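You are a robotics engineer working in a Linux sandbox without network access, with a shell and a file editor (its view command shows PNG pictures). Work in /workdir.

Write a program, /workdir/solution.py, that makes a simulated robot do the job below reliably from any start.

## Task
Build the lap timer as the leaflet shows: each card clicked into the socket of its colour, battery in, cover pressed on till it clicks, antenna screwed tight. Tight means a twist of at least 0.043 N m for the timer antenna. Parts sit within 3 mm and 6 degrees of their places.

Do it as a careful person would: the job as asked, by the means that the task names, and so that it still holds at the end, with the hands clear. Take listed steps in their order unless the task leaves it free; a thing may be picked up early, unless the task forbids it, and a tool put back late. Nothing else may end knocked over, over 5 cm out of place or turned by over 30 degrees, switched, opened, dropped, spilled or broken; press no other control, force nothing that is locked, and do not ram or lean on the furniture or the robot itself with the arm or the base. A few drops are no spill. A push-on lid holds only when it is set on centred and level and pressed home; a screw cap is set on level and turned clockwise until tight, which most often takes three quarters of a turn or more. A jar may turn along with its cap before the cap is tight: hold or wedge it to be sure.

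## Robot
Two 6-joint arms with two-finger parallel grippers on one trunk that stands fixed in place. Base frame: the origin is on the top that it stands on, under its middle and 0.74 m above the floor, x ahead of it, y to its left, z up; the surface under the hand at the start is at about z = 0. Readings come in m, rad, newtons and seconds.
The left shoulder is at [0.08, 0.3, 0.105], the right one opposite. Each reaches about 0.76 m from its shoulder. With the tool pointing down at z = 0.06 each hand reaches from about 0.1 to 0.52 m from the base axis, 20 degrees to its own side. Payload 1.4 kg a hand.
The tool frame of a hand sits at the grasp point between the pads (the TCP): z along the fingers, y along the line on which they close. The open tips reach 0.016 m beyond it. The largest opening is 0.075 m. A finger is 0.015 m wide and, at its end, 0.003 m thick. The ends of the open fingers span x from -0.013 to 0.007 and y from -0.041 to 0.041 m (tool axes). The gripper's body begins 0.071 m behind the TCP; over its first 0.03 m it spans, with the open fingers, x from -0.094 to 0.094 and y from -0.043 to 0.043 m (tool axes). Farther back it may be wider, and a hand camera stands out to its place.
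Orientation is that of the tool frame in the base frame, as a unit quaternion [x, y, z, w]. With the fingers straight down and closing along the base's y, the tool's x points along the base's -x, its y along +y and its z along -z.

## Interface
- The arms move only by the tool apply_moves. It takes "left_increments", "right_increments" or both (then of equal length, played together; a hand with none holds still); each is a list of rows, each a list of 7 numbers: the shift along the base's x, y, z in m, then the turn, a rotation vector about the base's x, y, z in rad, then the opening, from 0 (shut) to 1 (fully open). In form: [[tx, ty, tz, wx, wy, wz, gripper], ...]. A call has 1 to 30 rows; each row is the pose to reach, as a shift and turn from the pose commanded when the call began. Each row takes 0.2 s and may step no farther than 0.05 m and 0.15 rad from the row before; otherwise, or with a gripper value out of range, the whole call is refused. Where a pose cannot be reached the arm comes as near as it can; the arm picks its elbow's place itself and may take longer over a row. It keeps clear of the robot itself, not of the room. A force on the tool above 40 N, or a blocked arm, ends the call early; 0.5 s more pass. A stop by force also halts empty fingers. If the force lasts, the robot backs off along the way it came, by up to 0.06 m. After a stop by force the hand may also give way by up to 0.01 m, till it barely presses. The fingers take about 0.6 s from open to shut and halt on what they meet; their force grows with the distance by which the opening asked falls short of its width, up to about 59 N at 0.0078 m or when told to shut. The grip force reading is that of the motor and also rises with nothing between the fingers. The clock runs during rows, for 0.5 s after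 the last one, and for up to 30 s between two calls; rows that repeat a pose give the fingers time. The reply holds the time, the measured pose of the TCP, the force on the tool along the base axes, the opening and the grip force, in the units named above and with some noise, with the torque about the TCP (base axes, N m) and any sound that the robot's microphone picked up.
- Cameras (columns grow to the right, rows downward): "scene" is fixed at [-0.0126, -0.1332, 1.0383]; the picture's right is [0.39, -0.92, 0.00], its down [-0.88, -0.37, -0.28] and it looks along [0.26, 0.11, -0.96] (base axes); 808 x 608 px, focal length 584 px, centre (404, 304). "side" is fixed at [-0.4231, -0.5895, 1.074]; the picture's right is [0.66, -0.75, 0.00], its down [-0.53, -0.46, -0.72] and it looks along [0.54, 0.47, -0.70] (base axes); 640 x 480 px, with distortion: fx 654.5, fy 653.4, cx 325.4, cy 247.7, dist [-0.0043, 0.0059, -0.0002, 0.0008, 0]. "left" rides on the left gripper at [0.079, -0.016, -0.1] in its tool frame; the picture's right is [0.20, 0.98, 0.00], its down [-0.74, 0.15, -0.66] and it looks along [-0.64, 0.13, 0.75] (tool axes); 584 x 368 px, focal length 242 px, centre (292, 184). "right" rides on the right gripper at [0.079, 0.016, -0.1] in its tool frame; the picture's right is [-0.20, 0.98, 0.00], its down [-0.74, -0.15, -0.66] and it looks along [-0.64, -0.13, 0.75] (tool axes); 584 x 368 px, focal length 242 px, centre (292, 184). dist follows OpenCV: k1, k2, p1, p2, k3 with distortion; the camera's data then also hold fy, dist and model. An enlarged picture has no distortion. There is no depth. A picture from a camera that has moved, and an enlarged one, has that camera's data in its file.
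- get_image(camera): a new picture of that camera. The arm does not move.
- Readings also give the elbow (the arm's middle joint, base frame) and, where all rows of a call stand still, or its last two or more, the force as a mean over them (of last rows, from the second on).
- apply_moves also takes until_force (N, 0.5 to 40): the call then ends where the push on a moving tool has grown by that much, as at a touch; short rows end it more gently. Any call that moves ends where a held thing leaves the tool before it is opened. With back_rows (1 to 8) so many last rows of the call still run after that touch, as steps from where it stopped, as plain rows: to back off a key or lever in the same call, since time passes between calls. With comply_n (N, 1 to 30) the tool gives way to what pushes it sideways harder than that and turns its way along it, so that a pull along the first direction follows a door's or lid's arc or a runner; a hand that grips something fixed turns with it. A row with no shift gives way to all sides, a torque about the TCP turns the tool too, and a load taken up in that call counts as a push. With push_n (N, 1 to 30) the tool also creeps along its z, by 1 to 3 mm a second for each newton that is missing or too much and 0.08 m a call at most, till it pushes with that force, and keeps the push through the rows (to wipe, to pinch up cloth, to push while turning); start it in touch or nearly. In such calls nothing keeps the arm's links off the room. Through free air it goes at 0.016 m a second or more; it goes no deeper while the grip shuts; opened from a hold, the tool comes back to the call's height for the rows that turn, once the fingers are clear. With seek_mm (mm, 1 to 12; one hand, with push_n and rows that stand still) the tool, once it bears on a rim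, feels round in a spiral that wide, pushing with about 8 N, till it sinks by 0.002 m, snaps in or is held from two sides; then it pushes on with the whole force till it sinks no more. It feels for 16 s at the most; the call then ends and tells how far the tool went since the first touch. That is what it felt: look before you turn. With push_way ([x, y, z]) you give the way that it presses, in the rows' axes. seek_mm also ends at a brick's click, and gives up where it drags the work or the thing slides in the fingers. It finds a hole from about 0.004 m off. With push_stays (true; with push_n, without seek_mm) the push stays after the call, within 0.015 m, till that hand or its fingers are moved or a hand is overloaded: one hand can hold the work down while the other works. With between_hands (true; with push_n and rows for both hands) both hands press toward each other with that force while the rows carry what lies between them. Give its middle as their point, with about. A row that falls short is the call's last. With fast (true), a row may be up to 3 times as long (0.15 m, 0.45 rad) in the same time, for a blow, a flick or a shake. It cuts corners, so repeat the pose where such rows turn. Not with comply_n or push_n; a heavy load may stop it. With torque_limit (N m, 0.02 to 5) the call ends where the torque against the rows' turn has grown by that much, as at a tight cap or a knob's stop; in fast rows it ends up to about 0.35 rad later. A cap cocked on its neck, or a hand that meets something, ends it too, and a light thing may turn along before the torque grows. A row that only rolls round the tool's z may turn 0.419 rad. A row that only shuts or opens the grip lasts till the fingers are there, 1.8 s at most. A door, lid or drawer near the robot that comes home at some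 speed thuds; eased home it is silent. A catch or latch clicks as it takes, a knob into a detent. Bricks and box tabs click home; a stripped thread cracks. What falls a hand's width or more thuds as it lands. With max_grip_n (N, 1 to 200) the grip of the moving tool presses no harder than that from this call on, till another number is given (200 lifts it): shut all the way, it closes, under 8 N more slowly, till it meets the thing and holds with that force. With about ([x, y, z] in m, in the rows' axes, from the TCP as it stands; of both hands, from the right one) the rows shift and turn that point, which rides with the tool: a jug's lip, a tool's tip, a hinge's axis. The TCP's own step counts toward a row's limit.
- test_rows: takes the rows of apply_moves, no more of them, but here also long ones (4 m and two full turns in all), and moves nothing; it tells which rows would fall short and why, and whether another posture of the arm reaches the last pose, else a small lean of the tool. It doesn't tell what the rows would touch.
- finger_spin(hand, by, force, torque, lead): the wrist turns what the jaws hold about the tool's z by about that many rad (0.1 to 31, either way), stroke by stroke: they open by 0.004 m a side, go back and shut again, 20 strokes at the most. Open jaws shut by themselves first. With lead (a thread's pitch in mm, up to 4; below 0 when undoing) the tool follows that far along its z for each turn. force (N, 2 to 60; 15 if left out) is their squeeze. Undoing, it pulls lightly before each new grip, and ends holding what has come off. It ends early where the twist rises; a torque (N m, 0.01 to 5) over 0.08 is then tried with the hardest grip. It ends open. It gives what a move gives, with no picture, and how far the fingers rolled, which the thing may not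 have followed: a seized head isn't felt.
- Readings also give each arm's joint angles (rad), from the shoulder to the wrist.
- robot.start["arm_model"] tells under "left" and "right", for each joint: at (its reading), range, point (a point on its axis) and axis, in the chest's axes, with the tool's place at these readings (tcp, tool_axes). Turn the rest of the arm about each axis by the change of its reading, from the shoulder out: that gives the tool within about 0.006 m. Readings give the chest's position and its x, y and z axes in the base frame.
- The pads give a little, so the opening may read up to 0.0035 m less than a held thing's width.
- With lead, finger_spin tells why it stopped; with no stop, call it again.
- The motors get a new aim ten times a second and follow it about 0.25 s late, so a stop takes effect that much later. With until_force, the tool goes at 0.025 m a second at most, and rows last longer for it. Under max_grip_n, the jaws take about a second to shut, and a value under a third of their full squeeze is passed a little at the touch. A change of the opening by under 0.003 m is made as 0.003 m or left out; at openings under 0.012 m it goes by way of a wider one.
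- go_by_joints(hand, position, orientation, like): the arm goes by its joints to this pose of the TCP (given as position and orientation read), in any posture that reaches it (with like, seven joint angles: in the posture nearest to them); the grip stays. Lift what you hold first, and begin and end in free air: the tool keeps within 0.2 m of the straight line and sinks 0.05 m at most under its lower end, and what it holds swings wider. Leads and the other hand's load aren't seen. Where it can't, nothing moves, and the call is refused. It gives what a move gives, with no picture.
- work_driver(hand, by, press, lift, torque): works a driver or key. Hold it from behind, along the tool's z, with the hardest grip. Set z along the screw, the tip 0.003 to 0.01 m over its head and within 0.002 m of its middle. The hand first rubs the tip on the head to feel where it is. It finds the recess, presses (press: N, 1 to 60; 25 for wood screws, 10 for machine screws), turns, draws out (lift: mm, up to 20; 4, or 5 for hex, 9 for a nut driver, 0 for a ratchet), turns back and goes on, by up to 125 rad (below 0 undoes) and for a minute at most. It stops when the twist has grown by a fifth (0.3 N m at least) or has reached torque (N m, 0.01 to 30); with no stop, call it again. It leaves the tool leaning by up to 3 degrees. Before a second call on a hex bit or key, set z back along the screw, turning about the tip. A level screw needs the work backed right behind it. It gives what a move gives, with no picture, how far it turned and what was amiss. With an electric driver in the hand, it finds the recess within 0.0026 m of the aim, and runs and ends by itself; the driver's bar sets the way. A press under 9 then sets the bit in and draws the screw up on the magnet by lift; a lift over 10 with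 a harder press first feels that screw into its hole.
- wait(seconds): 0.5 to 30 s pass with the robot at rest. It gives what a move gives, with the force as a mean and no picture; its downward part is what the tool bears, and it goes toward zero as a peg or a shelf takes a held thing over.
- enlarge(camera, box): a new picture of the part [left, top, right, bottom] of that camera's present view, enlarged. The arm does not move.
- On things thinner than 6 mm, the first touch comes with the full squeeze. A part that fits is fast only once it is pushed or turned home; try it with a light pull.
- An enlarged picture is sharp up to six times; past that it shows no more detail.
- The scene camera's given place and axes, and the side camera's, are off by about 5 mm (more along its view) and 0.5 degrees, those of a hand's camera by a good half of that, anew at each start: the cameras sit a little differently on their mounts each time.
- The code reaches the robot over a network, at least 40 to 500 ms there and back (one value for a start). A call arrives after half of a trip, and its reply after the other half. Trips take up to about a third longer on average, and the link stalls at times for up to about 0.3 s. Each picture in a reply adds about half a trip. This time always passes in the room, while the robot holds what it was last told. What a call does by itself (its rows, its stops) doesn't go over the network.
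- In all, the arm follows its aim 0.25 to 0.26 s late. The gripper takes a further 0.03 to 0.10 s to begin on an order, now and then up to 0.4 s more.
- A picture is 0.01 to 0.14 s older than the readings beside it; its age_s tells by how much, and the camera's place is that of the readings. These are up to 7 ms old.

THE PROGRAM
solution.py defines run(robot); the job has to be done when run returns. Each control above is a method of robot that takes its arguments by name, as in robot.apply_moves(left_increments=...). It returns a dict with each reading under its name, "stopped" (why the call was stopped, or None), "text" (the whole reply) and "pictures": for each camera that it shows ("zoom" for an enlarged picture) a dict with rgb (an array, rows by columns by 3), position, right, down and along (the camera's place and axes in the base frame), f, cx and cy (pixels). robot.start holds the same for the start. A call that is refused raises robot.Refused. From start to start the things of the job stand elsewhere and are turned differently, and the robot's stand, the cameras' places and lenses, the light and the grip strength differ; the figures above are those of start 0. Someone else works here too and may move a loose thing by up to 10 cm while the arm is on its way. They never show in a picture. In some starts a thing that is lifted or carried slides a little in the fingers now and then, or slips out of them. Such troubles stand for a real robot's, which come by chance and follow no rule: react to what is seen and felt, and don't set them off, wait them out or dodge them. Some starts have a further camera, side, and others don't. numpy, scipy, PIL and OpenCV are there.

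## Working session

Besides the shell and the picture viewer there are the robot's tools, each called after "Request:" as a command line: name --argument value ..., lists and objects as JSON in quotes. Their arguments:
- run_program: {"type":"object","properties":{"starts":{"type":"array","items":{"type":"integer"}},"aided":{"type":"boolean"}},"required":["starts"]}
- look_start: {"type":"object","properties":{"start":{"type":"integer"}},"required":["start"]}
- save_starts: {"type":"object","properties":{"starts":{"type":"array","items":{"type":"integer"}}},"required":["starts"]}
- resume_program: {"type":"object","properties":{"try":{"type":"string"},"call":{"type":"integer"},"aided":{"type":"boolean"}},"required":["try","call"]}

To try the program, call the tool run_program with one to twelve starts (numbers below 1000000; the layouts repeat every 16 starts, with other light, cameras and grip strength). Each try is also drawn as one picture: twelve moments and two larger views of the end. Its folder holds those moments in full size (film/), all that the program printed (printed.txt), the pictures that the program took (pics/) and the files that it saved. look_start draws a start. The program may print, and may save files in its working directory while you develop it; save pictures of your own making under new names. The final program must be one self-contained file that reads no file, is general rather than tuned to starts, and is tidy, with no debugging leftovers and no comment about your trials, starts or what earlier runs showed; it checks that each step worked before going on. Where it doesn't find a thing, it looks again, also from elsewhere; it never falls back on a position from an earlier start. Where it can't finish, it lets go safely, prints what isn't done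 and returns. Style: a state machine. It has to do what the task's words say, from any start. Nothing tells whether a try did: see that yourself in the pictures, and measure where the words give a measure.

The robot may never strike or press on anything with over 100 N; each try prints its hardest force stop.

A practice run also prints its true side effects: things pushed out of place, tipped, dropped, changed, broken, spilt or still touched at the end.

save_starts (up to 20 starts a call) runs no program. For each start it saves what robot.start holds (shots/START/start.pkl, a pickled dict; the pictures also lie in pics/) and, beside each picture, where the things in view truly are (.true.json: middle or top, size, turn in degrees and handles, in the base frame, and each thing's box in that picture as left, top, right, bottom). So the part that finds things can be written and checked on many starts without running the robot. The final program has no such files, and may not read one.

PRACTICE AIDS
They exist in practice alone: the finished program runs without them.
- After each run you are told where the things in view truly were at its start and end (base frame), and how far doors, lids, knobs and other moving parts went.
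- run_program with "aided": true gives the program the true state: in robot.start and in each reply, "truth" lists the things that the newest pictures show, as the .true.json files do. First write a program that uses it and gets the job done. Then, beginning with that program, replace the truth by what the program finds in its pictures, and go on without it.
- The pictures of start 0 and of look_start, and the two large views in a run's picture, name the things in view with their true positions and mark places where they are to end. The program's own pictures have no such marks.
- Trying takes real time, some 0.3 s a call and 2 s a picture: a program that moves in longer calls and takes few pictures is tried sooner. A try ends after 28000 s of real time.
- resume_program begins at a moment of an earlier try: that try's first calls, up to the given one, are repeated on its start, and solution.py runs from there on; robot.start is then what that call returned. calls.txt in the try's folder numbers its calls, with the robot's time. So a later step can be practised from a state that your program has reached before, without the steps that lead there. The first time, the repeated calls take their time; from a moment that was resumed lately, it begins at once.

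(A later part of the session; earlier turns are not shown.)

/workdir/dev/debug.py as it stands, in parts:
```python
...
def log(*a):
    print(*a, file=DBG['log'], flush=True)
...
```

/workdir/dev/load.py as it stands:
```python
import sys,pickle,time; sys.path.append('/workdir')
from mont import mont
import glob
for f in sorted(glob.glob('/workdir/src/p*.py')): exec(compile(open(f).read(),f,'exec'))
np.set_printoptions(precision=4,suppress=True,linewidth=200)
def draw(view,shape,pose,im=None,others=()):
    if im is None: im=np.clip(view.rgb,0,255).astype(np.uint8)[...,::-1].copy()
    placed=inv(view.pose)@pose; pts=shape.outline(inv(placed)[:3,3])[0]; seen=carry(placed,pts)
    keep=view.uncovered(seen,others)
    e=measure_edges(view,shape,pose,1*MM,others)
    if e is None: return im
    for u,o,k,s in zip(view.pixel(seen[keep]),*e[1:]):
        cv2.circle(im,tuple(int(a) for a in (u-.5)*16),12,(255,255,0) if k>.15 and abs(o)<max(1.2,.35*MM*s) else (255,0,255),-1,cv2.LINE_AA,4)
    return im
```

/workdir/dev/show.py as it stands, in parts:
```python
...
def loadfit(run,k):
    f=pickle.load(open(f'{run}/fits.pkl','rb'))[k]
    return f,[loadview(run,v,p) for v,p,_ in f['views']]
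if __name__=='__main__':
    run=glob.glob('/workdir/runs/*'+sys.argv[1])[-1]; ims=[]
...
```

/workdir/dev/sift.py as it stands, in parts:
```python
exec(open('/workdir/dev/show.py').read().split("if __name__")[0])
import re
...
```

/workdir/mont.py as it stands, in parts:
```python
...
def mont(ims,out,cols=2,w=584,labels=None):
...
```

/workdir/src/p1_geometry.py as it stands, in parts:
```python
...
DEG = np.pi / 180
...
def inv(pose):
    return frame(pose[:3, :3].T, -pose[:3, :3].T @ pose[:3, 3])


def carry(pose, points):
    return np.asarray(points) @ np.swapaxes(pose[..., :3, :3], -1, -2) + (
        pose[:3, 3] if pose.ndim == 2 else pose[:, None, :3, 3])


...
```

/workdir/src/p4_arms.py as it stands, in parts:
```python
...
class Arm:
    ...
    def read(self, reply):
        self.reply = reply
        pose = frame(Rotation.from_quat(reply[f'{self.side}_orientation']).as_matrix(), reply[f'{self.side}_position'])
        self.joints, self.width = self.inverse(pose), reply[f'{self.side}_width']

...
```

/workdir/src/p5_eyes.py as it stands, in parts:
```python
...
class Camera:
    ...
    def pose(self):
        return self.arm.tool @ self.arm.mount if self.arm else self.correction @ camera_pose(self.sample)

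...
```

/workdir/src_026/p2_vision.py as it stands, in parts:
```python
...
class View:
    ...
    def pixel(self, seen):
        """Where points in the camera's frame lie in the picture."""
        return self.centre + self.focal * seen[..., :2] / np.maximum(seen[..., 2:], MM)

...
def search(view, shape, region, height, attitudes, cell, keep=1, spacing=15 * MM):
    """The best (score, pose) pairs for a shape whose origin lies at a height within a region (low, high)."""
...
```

View /workdir/pics/a.png

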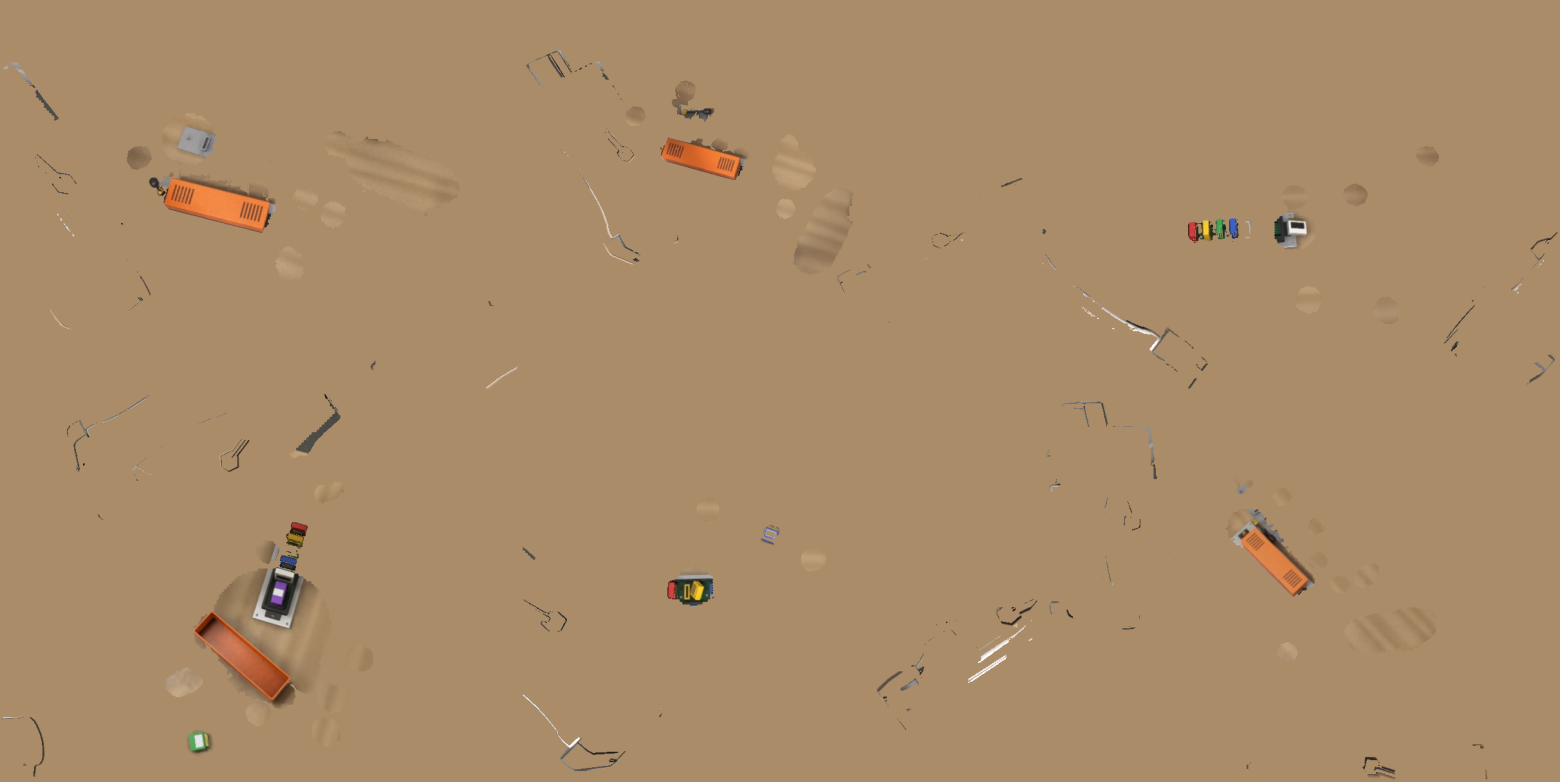

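```bash
cd /workdir; awk '/DROP battery/{f=1} /APPROACH cover/{f=0} f' runs/026_start39/log.txt | grep -v "timer q\|q 0\.[0-3]" | cut -c1-170 | head -70; for r in runs/02[56]*; do awk '/GRASP battery/{f=1} /grip (left|right) 0 /{if(f){printf "%s ", $5; f=0}}' $r/log.txt; echo -n "| "; done
```

```text
  FORCED DROP battery ALIGN [184. 130.  90.]
  !! Trouble('the battery slipped from the left hand')
RECOVER battery call=464 t=816 real=1233
    grip left 0.016 -> 0.016 0.0
FIND battery call=465 t=817 real=1235
      fit#123 [134] battery q 0.42 n 68 moved [ 1.2 -0.6 -8.9  1.  -5.4 -3.1] at [273.  129.9   2.1] 1.3s
      fit#128 [140] battery q 0.46 n 76 moved [ 0.1  1.2 -3.1 -0.1 -0.3 -4. ] at [276.8 130.3   7.9] 1.9s
      fit#130 [142] battery q 0.46 n 75 moved [-0.   3.4 -5.6 -0.9 -0.3 -3.9] at [278.3 132.    5.4] 0.6s
      fit#133 [146] battery q 0.45 n 86 moved [ 1.8 -1.2 -9.  -3.5 -9.3 -2.9] at [272.8 130.7   2. ] 1.1s
      fit#138 [152] battery q 0.47 n 77 moved [ 0.1  0.8 -3.6 -0.2 -0.3 -4.1] at [277.  130.6   7.4] 1.1s
      fit#140 [154] battery q 0.46 n 75 moved [-0.1  3.2 -5.8 -0.8 -0.3 -3.9] at [278.5 132.2   5.2] 0.6s
      fit#143 [158] battery q 0.50 n 52 moved [ 2.4  4.7  4.6 -1.8  2.  -2.7] at [269.3 124.4  15.6] 2.7s
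      fit#144 [158] battery q 0.50 n 52 moved [ 2.8  6.4  4.6 -2.1  2.1 -2.5] at [269.3 124.4  15.6] 2.2s
      fit#153 [165] battery q 0.70 n 134 moved [-0.2 -0.3  0.7  7.2  0.2 -4.3] at [275.3 126.8  11.7] 3.7s
      fit#154 [165] battery q 0.66 n 126 moved [-2.3 -0.4  0.7 -1.3  0.7 -4.2] at [274.7 125.8  11.7] 2.8s
      fit#161 [169] battery q 0.67 n 110 moved [  0.2  -9.4   2.1  -0.7   1.  -18.2] at [274.8 125.8  13.1] 2.1s
APPROACH battery call=509 t=886 real=1415
    grip plan left score 0.1 direct False open 0.053 tilt 7 [0.277 0.129 0.027] None
      fit#163 [170] battery q 0.48 n 77 moved [-0.5  1.   0.6 -7.1  2.4 -4.4] at [276.5 126.9  12.3] 3.7s
      fit#164 [170] battery q 0.44 n 75 moved [-0.5  0.6  1.  -0.8 -1.6  1.6] at [275.4 126.1  12.8] 2.7s
FIND battery call=512 t=908 real=1431
      fit#165 [172] battery q 0.62 n 102 moved [  1.3  -2.1  -8.4 -13.1  -7.1  -3.6] at [273.6 131.2   2.6] 3.4s
APPROACH battery call=519 t=914 real=1457
    grip plan left score -1.4 direct False open 0.053 tilt 12 [0.275 0.13  0.033] None
      fit#170 [177] battery q 0.41 n 68 moved [ 1.  -0.2 -3.   1.7 -1.1 -3.6] at [274.4 124.7  13.3] 1.2s
      fit#171 [177] battery q 0.67 n 128 moved [-1.9  0.5 -1.  -8.2  3.9  1.2] at [275.3 126.7  14.9] 2.2s
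    grip plan left score -1.4 direct False open 0.053 tilt 12 [0.275 0.13  0.033] None
GRASP battery call=523 t=926 real=1478
    grip left 0 -> 0.0452 35.2
      fit#172 [178] battery q 0.47 n 62 moved [ 0.9  0.2 -2.7 -6.6  0.5 -0.7] at [274.5 128.3  52.1] 1.3s
LAY_DOWN battery call=529 t=940 real=1491
      fit#173 [179] battery q 0.54 n 71 moved [-0.  -0.1 -0.2  0.3  0.4 -0.1] at [252.1  -4.2  50.4] 0.7s
    grip left 0.06 -> 0.0602 0.2
APPROACH battery call=540 t=963 real=1530
    grip plan left score 10.0 direct True open 0.038 tilt 0 [ 0.253 -0.007  0.027] None
      fit#174 [180] battery q 0.67 n 103 moved [-1.7 -0.4 -3.7 -1.6  3.3  5.1] at [256.6  -7.5   7.3] 1.0s
      fit#175 [180] battery q 0.67 n 103 moved [ 4.   1.4 -3.7  1.5 -3.3  1.7] at [256.6  -7.5   7.3] 1.4s
    grip plan left score 10.0 direct True open 0.038 tilt 0 [ 0.253 -0.007  0.027] None
GRASP battery call=544 t=967 real=1541
    grip left 0 -> 0.0214 34.6
      fit#176 [181] battery q 0.60 n 55 moved [ 3.2 -0.2  4.5 -0.7  0.5 -0.2] at [249.5  -5.4  52. ] 0.7s
ALIGN battery call=550 t=978 real=1553
      fit#177 [182] battery q 0.50 n 47 moved [ 2.4  0.9  2.7  0.1 -0.4  0.5] at [233.6 210.3  74.1] 1.1s
      fit#180 [183, 184] battery q 0.41 n 61 moved [-1.9 -0.7 -2.1  0.2  0.4 -0.8] at [233.3 207.3  35.9] 1.4s
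PRESS battery call=562 t=998 real=1591
   tucked [-1.  -0.9  8.7 -0.2 -0.6  0.1] [-0.4, -0.8, 5.5]
   down [-0.3 -0.9  8.1 -0.2 -0.4  0. ] [0.5, -2.7, 11.6]
  !! Trouble('the battery stands on the rim of its bay')
RECOVER battery call=568 t=1015 real=1617
ALIGN battery call=569 t=1016 real=1620
      fit#181 [185] battery q 0.56 n 53 moved [ 2.1  0.9  2.6  0.3 -1.5  0.6] at [235.  209.8  63.7] 0.6s
      fit#184 [186, 187] battery q 0.47 n 67 moved [-1.6 -0.5 -1.7  0.1  0.1 -1.2] at [234.6 205.8  36.5] 5.3s
PRESS battery call=577 t=1025 real=1646
   tucked [-2.5  2.1  3.6  0.  -0.5 -0. ] [-0.6, -0.2, 0.6]
   down [-2.3  1.8  3.4  0.2  0.1 -0. ] [-2.9, -1.2, 6.2]
   pushed 0 {} [-2.2  1.7  3.   0.2  0.1 -0. ] [-1.7, -1.1, 12.1]
   pushed 7 {} [-2.5  1.7  2.7 -0.1  0.4  0. ] [-2.6, -2.4, 18.7]
   eased [-2.4  1.8  3.8 -0.1  0.2  0. ] [0.2, 0.2, 0.0]
  !! Trouble('the battery did not go home')
RECOVER battery call=586 t=1048 real=1688
LAY_DOWN battery call=587 t=1050 real=1690
      fit#185 [188] battery q 0.73 n 68 moved [ 0.9  0.6 -0.2  0.4  2.6  0.6] at [205.6  -5.8  50.8] 1.1s
    grip left 0.038 -> 0.0384 0.0
APPROACH battery call=600 t=1072 real=1728
    grip plan left score 10.0 direct True open 0.038 tilt 0 [ 0.206 -0.007  0.027] None
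      fit#186 [189] battery q 0.67 n 103 moved [-2.1 -0.1 -3.8 -1.6  3.4 -3.2] at [210.5  -6.6   7.2] 1.4s
      fit#187 [189] battery q 0.67 n 103 moved [-4.4 -3.4 -3.8 -1.7  3.3  1.7] at [210.5  -6.6   7.2] 1.9s
    grip plan left score 10.0 direct True open 0.038 tilt 0 [ 0.206 -0.007  0.027] None
GRASP battery call=604 t=1074 real=1739
    grip left 0 -> 0.0214 35.3
0.0231 | 0.0236 | 0.023 | 0.0232 | 0.0452 0.0236 0.0232 | 0.023 0.023 | 0.023 | 0.0233 | 0.0232 | | 0.0232 | 0.0231 | 0.0235 0.0231 | 0.0231 0.0231 | 0.0232 0.0232 | 0.0232 | 0.0233 0.0232 | 0.0232 0.045 0.0232 | 0.0231 0.0231 | 0.0234 0.0452 0.0214 0.0214 | | 0.0231 0.0231 | 0.0232 0.0232 | 0.0232 0.022 | 
```

```bash
cd /workdir; awk '/DROP battery/{f=1} /APPROACH cover/{f=0} f' runs/026_start47/log.txt | grep -v "timer q\|q 0\.[0-3]" | cut -c1-170 | head -24;  python3 dev/show.py 026_start39 174 v134 176 v170
```

```text
  FORCED DROP battery ALIGN [263. 138.  75.]
  !! Trouble('the battery slipped from the left hand')
RECOVER battery call=547 t=991 real=1459
    grip left 0.016900000000000002 -> 0.0167 0.0
FIND battery call=548 t=992 real=1460
      fit#141 [147] battery q 0.75 n 120 moved [-1.2 -0.7  3.6 -8.3  1.1 -7.4] at [286.4 138.4  14.6] 2.0s
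APPROACH battery call=551 t=996 real=1469
    grip plan left score 10.0 direct True open 0.038 tilt 8 [0.285 0.137 0.029] None
      fit#142 [148] battery q 0.50 n 71 moved [ 2.5  2.5  1.  -1.2 -0.3 -5.7] at [284.  136.5  13.9] 1.3s
      fit#143 [148] battery q 0.50 n 75 moved [-1.   1.8  0.1  1.9 -0.9  0.3] at [285.4 137.   12.7] 1.5s
    grip plan left score 10.0 direct True open 0.038 tilt 6 [0.286 0.137 0.029] None
GRASP battery call=555 t=1004 real=1484
    grip left 0 -> 0.022 31.0
      fit#144 [149] battery q 0.50 n 44 moved [ 0.3  0.3  0.6 -0.5  1.2  0.4] at [285.7 138.2  51.6] 0.8s
ALIGN battery call=560 t=1015 real=1495
      fit#145 [150] battery q 0.51 n 45 moved [ 0.4 -0.1 -0.1  0.   3.4  0.4] at [246.3 219.4  71.9] 0.5s
PRESS battery call=577 t=1043 real=1553
   tucked [-0.2 -0.2  1.6 -0.6 -0.6  0.3] [-0.4, 0.7, 0.5]
   down [-0.  -0.7  1.  -0.4 -0.4 -0.1] [-2.8, 0.2, 2.5]
   pushed 0 {} [-0.1 -0.8 -0.3 -0.4 -0.4 -0.1] [-1.0, -1.3, 11.6]
   eased [ 0.5 -1.4  0.8 -0.5 -0.4 -0.1] [-0.2, 0.2, 1.0]
    grip left 0.032 -> 0.0322 0.1
   opened [ 0.4 -1.4  0.8 -0.5 -0.4 -0.1] [-0.2, -0.3, 0.2]
CHECK battery call=587 t=1067 real=1588
```

View /workdir/pics/a.png

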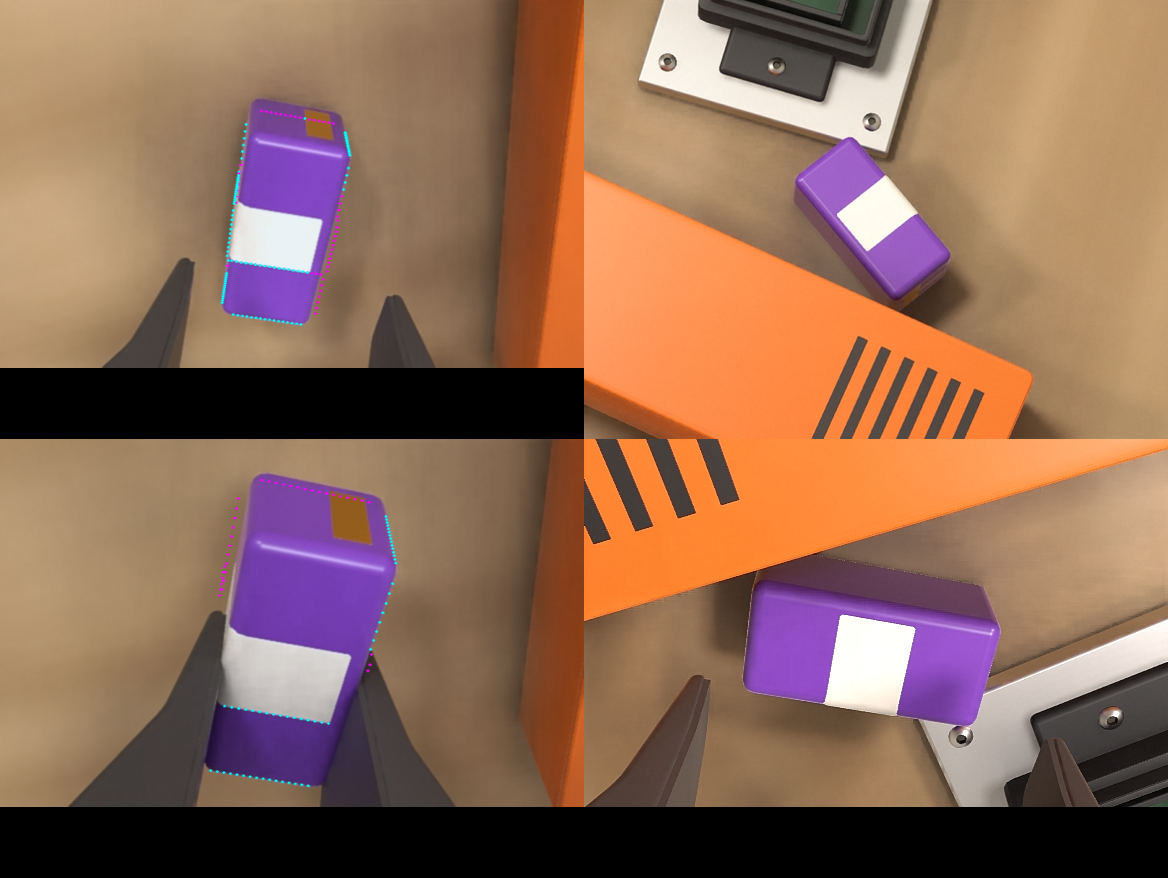

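```bash
cd /workdir; cat > dev/bat.py <<'E'
exec(open('/workdir/dev/show.py').read().split("if __name__")[0])
import re
ims=[]
for run in sorted(glob.glob('/workdir/runs/025_*')):
    L=open(run+'/log.txt').read().split('\n')
    for i,l in enumerate(L):
        if l.startswith('APPROACH battery'):
            k=int(re.search(r'fit#(\d+)',L[i+2])[1]); f,v=loadfit(run,k); v=v[0]; P=f['result'][0]
            c=v.pixel(carry(inv(v.pose),P[:3,3])).astype(int); im=np.clip(v.rgb,0,255).astype(np.uint8)[...,::-1]
            im=cv2.getRectSubPix(im,(260,300),tuple(map(float,c))).copy(); e=carry(inv(P),v.pose[:3,3]); end=P[:3,X]*np.sign(e[X])
            cv2.putText(im,run.split('start')[1]+' %d'%(np.arctan2(end[1],end[0])/DEG),(5,20),0,.6,(255,255,255),2); ims.append(im); break
mont(ims,'/workdir/pics/a.png',6,250)
E
python3 dev/bat.py
```

```text
(no output)
```

View /workdir/pics/a.png

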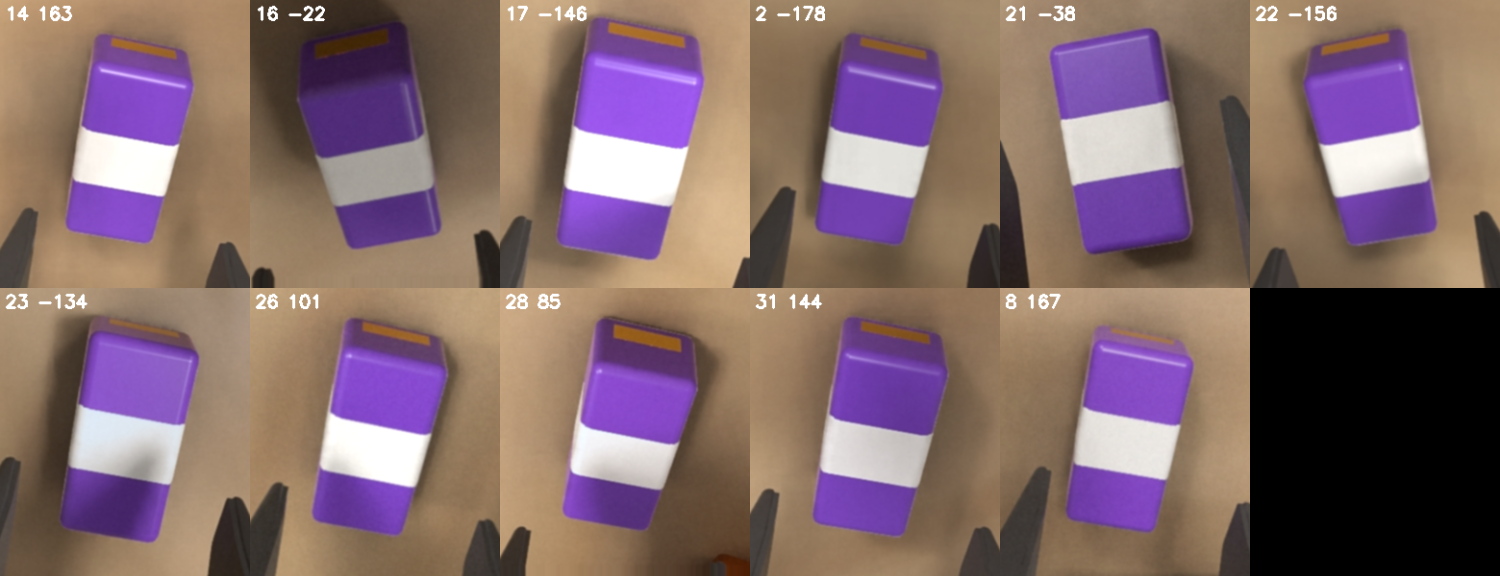

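```bash
cd /workdir; wc -l src/*.py dev/debug.py; cat build.sh; cat dev/debug.py
```

```text
    96 src/p1_geometry.py
   287 src/p2_vision.py
   195 src/p3_things.py
   298 src/p4_arms.py
   343 src/p5_eyes.py
   241 src/p6_plans.py
   392 src/p7_job.py
   130 dev/debug.py
  1982 total
#!/bin/sh
cd /workdir; cat src/p*.py > solution.py; [ "$1" = final ] || cat dev/debug.py >> solution.py; python3 -m py_compile solution.py && wc -l solution.py


# ---- development hooks (not part of the final program)
import pickle, time, os, sys
np.set_printoptions(precision=3, suppress=True, linewidth=200)
DBG = dict(n=0, log=open('log.txt', 'w'), robot=None, clock=0, keep=[])
SKIP = ()
LIMIT = 4200
RESUME = None
STOP = None
DROPS = 0
NO_SIDE = False
def log(*a):
    print(*a, file=DBG['log'], flush=True)
def six(p): return (untwist(p) / np.repeat([MM, DEG], 3)).round(1)
_View = View.__init__
def _view_init(self, picture, gains, pose, screens=(), balls=np.zeros((0, 4))):
    _View(self, picture, gains, pose, screens, balls)
    DBG['n'] += 1; self.id = DBG['n']
    cv2.imwrite(f'v{self.id:03d}.png', picture['rgb'][..., ::-1])
    pickle.dump(dict(pic={k: v for k, v in picture.items() if k != 'rgb'}, gains=gains, pose=pose, balls=balls, hands=[(a.width, a.tool) for a in DBG['job'].arms], screens=[(p, m) for s, p, m in screens]), open(f'v{self.id:03d}.pkl', 'wb'))
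    watchdog()
View.__init__ = _view_init
class Overtime(BaseException): pass
def watchdog():
    if time.time() - DBG['t0'] > LIMIT or DBG['clock'] > 6000: raise Overtime()
_fit = fit
def fit(views, shape, guess, doubt, reach=6, others=(), enough=.85):
    t = time.time(); r = _fit(views, shape, guess, doubt, reach, others, enough)
    names = {id(t.shape): t.name for t in DBG['job'].things}
    DBG['keep'].append(dict(views=[(v.id, v.pose, bool(v.screens)) for v in views], name=names.get(id(shape), 'other'), guess=guess, freedom=doubt, reach=reach, others=[(names[id(s)], p) for s, p in others], result=tuple(r)))
    log(f'      fit#{len(DBG["keep"]) - 1}', [v.id for v in views], names.get(id(shape), 'other'), 'q %.2f n %d' % r[1:], 'moved', six(inv(guess) @ r.pose), 'at', (r.pose[:3, 3] * 1000).round(1), '%.1fs' % (time.time() - t))
    return r
_take = Arm.take
def _take2(self, reply, freely=True):
    DBG['clock'] = reply['clock']; watchdog()
    notes = [l for l in reply['text'].split('\n') if l and not l.startswith(('left_', 'right_', 'chest', 'clock', 'stops so far')) and 'stops so far' not in l and 'joints allow' not in l]
    if notes or reply['stopped']: log('    note', self.side, reply['clock'], notes, reply['stopped'])
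    return _take(self, reply, freely)
Arm.take = _take2
_play = Arm.play
def _play2(self, qs, **o):
    DBG.setdefault('plays', []).append(dict(side=self.side, clock=DBG['clock'], qs=np.array(qs), start=self.joints, other=self.other.joints, offsets=self.offsets, correction=self.correction, things=[(t.name, t.pose) for t in self.things], held=self.held and (self.held.name, self.in_hand), opening=self.opening))
    if DROPS and self.held and self.opening == 0 and not o and len(qs) >= 4 and DBG['state'] in ('GRASP', 'LAY_DOWN', 'HAND_OVER', 'ALIGN') and self.held.name not in DBG['dropped']:
        hit = np.nonzero(DBG['rng'].random(len(qs)) < DROPS * (1 if self.held.kind == 'card' else 2.5))[0]
        if len(hit) and np.abs(qs[-1] - qs[0]).max() > .02:
            DBG['dropped'].add(self.held.name); _play(self, qs[:hit[0] + 1])
            log('  FORCED DROP', self.held.name, DBG['state'], ((self.tool @ self.in_hand)[:3, 3] * 1000).round())
            self.opening = self.held_width + 12 * MM; _play(self, [self.aim] * 2); self.opening = 0
            return _play(self, [self.aim] * 7, max_grip_n=10)
    return _play(self, qs, **o)
Arm.play = _play2
_grip = Arm.grip
def _grip2(self, opening, **o):
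    _grip(self, opening, **o); log('    grip', self.side, opening, '->', self.width, self.reply[self.side + '_grip_force'])
Arm.grip = _grip2
_best = Planner.best_grip
def _best2(self, part):
    g = _best(self, part); log('    grip plan', g.arm.side, 'score %.1f' % g.score, 'direct', g.direct, 'open', round(g.opening, 3), 'tilt %.0f' % (np.arccos(min(1, -g.tool[2, 2])) / DEG), g.tool[:3, 3], g.sweep); return g
Planner.best_grip = _best2
for _s in State:
    if hasattr(Job, _s.name.lower()):
        def _wrap(f, name):
            def g(self):
                log(f'{name} {self.part.name if self.part else ""} call={DBG["calls"]} t={DBG["clock"]:.0f} real={time.time() - DBG["t0"]:.0f}')
                DBG['state'] = name
                if STOP and STOP(self, name): raise Overtime()
                dump(self, name)
                try: r = f(self)
                except Exception as e: log('  !!', repr(e)); raise
                if name == 'CALIBRATE': log('  offsets', [((a.offsets / DEG).round(1), six(a.stand)) for a in self.arms], 'timer', six(self.timer.pose))
                if name in ('SURVEY', 'SCOUT'): log('  rig %.2f things' % self.eyes.rig_score, [(t.name, None if t.pose is None else (t.pose[:3, 3] * 1000).round().astype(int).tolist() + [round(heading(t.pose, Z) / DEG)]) for t in self.things])
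                return r
            return g
        setattr(Job, _s.name.lower(), _wrap(getattr(Job, _s.name.lower()), _s.name))
ARM = 'offsets stand correction mount in_hand held_width aim opening adrift heard joints width reply'.split()
def dump(job, name):
    d = dict(state=name, clock=DBG['clock'], part=job.part and job.part.name, seat=job.seat, rolled=job.rolled, failed=job.failed and job.failed.name,
             grip=job.grip and tuple(job.grip._replace(arm=job.grip.arm.side)),
             arms=[({k: getattr(a, k) for k in ARM}, a.held and a.held.name) for a in job.arms],
             cams=[(c.correction, c.anchored) for c in job.eyes.fixed], overview=job.eyes.overview and job.eyes.overview.id,
             things=[(t.name, t.pose, getattr(t, 'fitted', None), getattr(t, 'fallen', None)) for t in job.things],
             last={t.name: t.last_seen for t in job.things}, firsts=[v.id for v in job.eyes.first_views.values()], rig_score=job.eyes.rig_score)
    for a, _ in d['arms']: a['reply'] = {k: v for k, v in a['reply'].items() if k != 'pictures'}
    pickle.dump(d, open(f'state{DBG["calls"]:04d}{name}.pkl', 'wb'))
def restore(job, path):
    d = pickle.load(open(path, 'rb'))
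    for name, pose, fitted, fallen in d['things']:
        if name == 'leaflet': job.things.append(make_leaflet()); job.eyes.leaflets.append(job.things[-1])
        t = [t for t in job.things if t.name == name][-1]
        t.pose, t.fitted, t.fallen = pose, fitted, fallen
        t.last_seen = d.get('last', {}).get(name, np.r_[(d['arms'][0][0]['reply']['left_position'])[:2], 0])
    job.eyes.rig_score = d.get('rig_score', .3)
    if 'last' not in d: job.stand.pose = levelled(d['arms'][0][0]['stand'], 0)
    by = {t.name: t for t in job.things}; by[None] = None
    for a, (fields, held) in zip(job.arms, d['arms']): vars(a).update(fields); a.held = by[held]
    for c, (c.correction, c.anchored) in zip(job.eyes.fixed, d['cams']): pass
    job.part, job.seat, job.rolled, job.failed = by[d['part']], d['seat'], d['rolled'], d['failed'] and State[d['failed']]
    if d['grip']: job.grip = Grip(*d['grip']); job.grip = job.grip._replace(arm=job.left if job.grip.arm == 'left' else job.right)
    def old(k):
        f = f'{os.path.dirname(path)}/v{k:03d}'; v = pickle.load(open(f + '.pkl', 'rb'))
        return View(dict(v['pic'], rgb=cv2.imread(f + '.png')[..., ::-1]), v['gains'], v['pose'])
    job.eyes.overview = old(d['overview'])
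    job.eyes.first_views = {c: old(k) for c, k in zip(job.eyes.fixed, d.get('firsts', [1]))}
    return State[d['state']]
class Counting:
    def __init__(self, robot, start): self.r, self.start, self.Refused = robot, start, robot.Refused
    def __getattr__(self, name):
        def call(**k):
            r = getattr(self.r, name)(**k); DBG['calls'] += 1
            return r
        return call
def run(robot):
    DBG['t0'] = time.time(); DBG['calls'] = int(os.path.basename(RESUME)[5:9]) if RESUME else 0
    start = pickle.load(open(os.path.dirname(RESUME) + '/first.pkl', 'rb')) if RESUME else dict(robot.start)
    if NO_SIDE: start['pictures'] = {k: v for k, v in start['pictures'].items() if k != 'side'}
    pickle.dump(start, open('first.pkl', 'wb'))
    job = DBG['job'] = Job(Counting(robot, start))
    _choose = job.choose
    def choose():
        job.parts = [p for p in job.parts if not any(k in p.name for k in SKIP)]
        return _choose()
    job.choose = choose
    DBG['rng'] = np.random.default_rng(int(start['pictures']['scene']['rgb'].sum())); DBG['dropped'] = set()
    try:
        job.run(restore(job, RESUME) if RESUME else State.SURVEY)
        while DROPS and job.part and not job.part.fitted and job.part in job.parts:
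            log('  GAVE UP', job.part.name); job.parts.remove(job.part); job.run(State.CHOOSE)
    except Overtime: print('WATCHDOG')
    finally: pickle.dump(DBG['keep'], open('fits.pkl', 'wb')); pickle.dump(DBG.get('plays'), open('plays.pkl', 'wb')); log('end real', round(time.time() - DBG['t0']))
```

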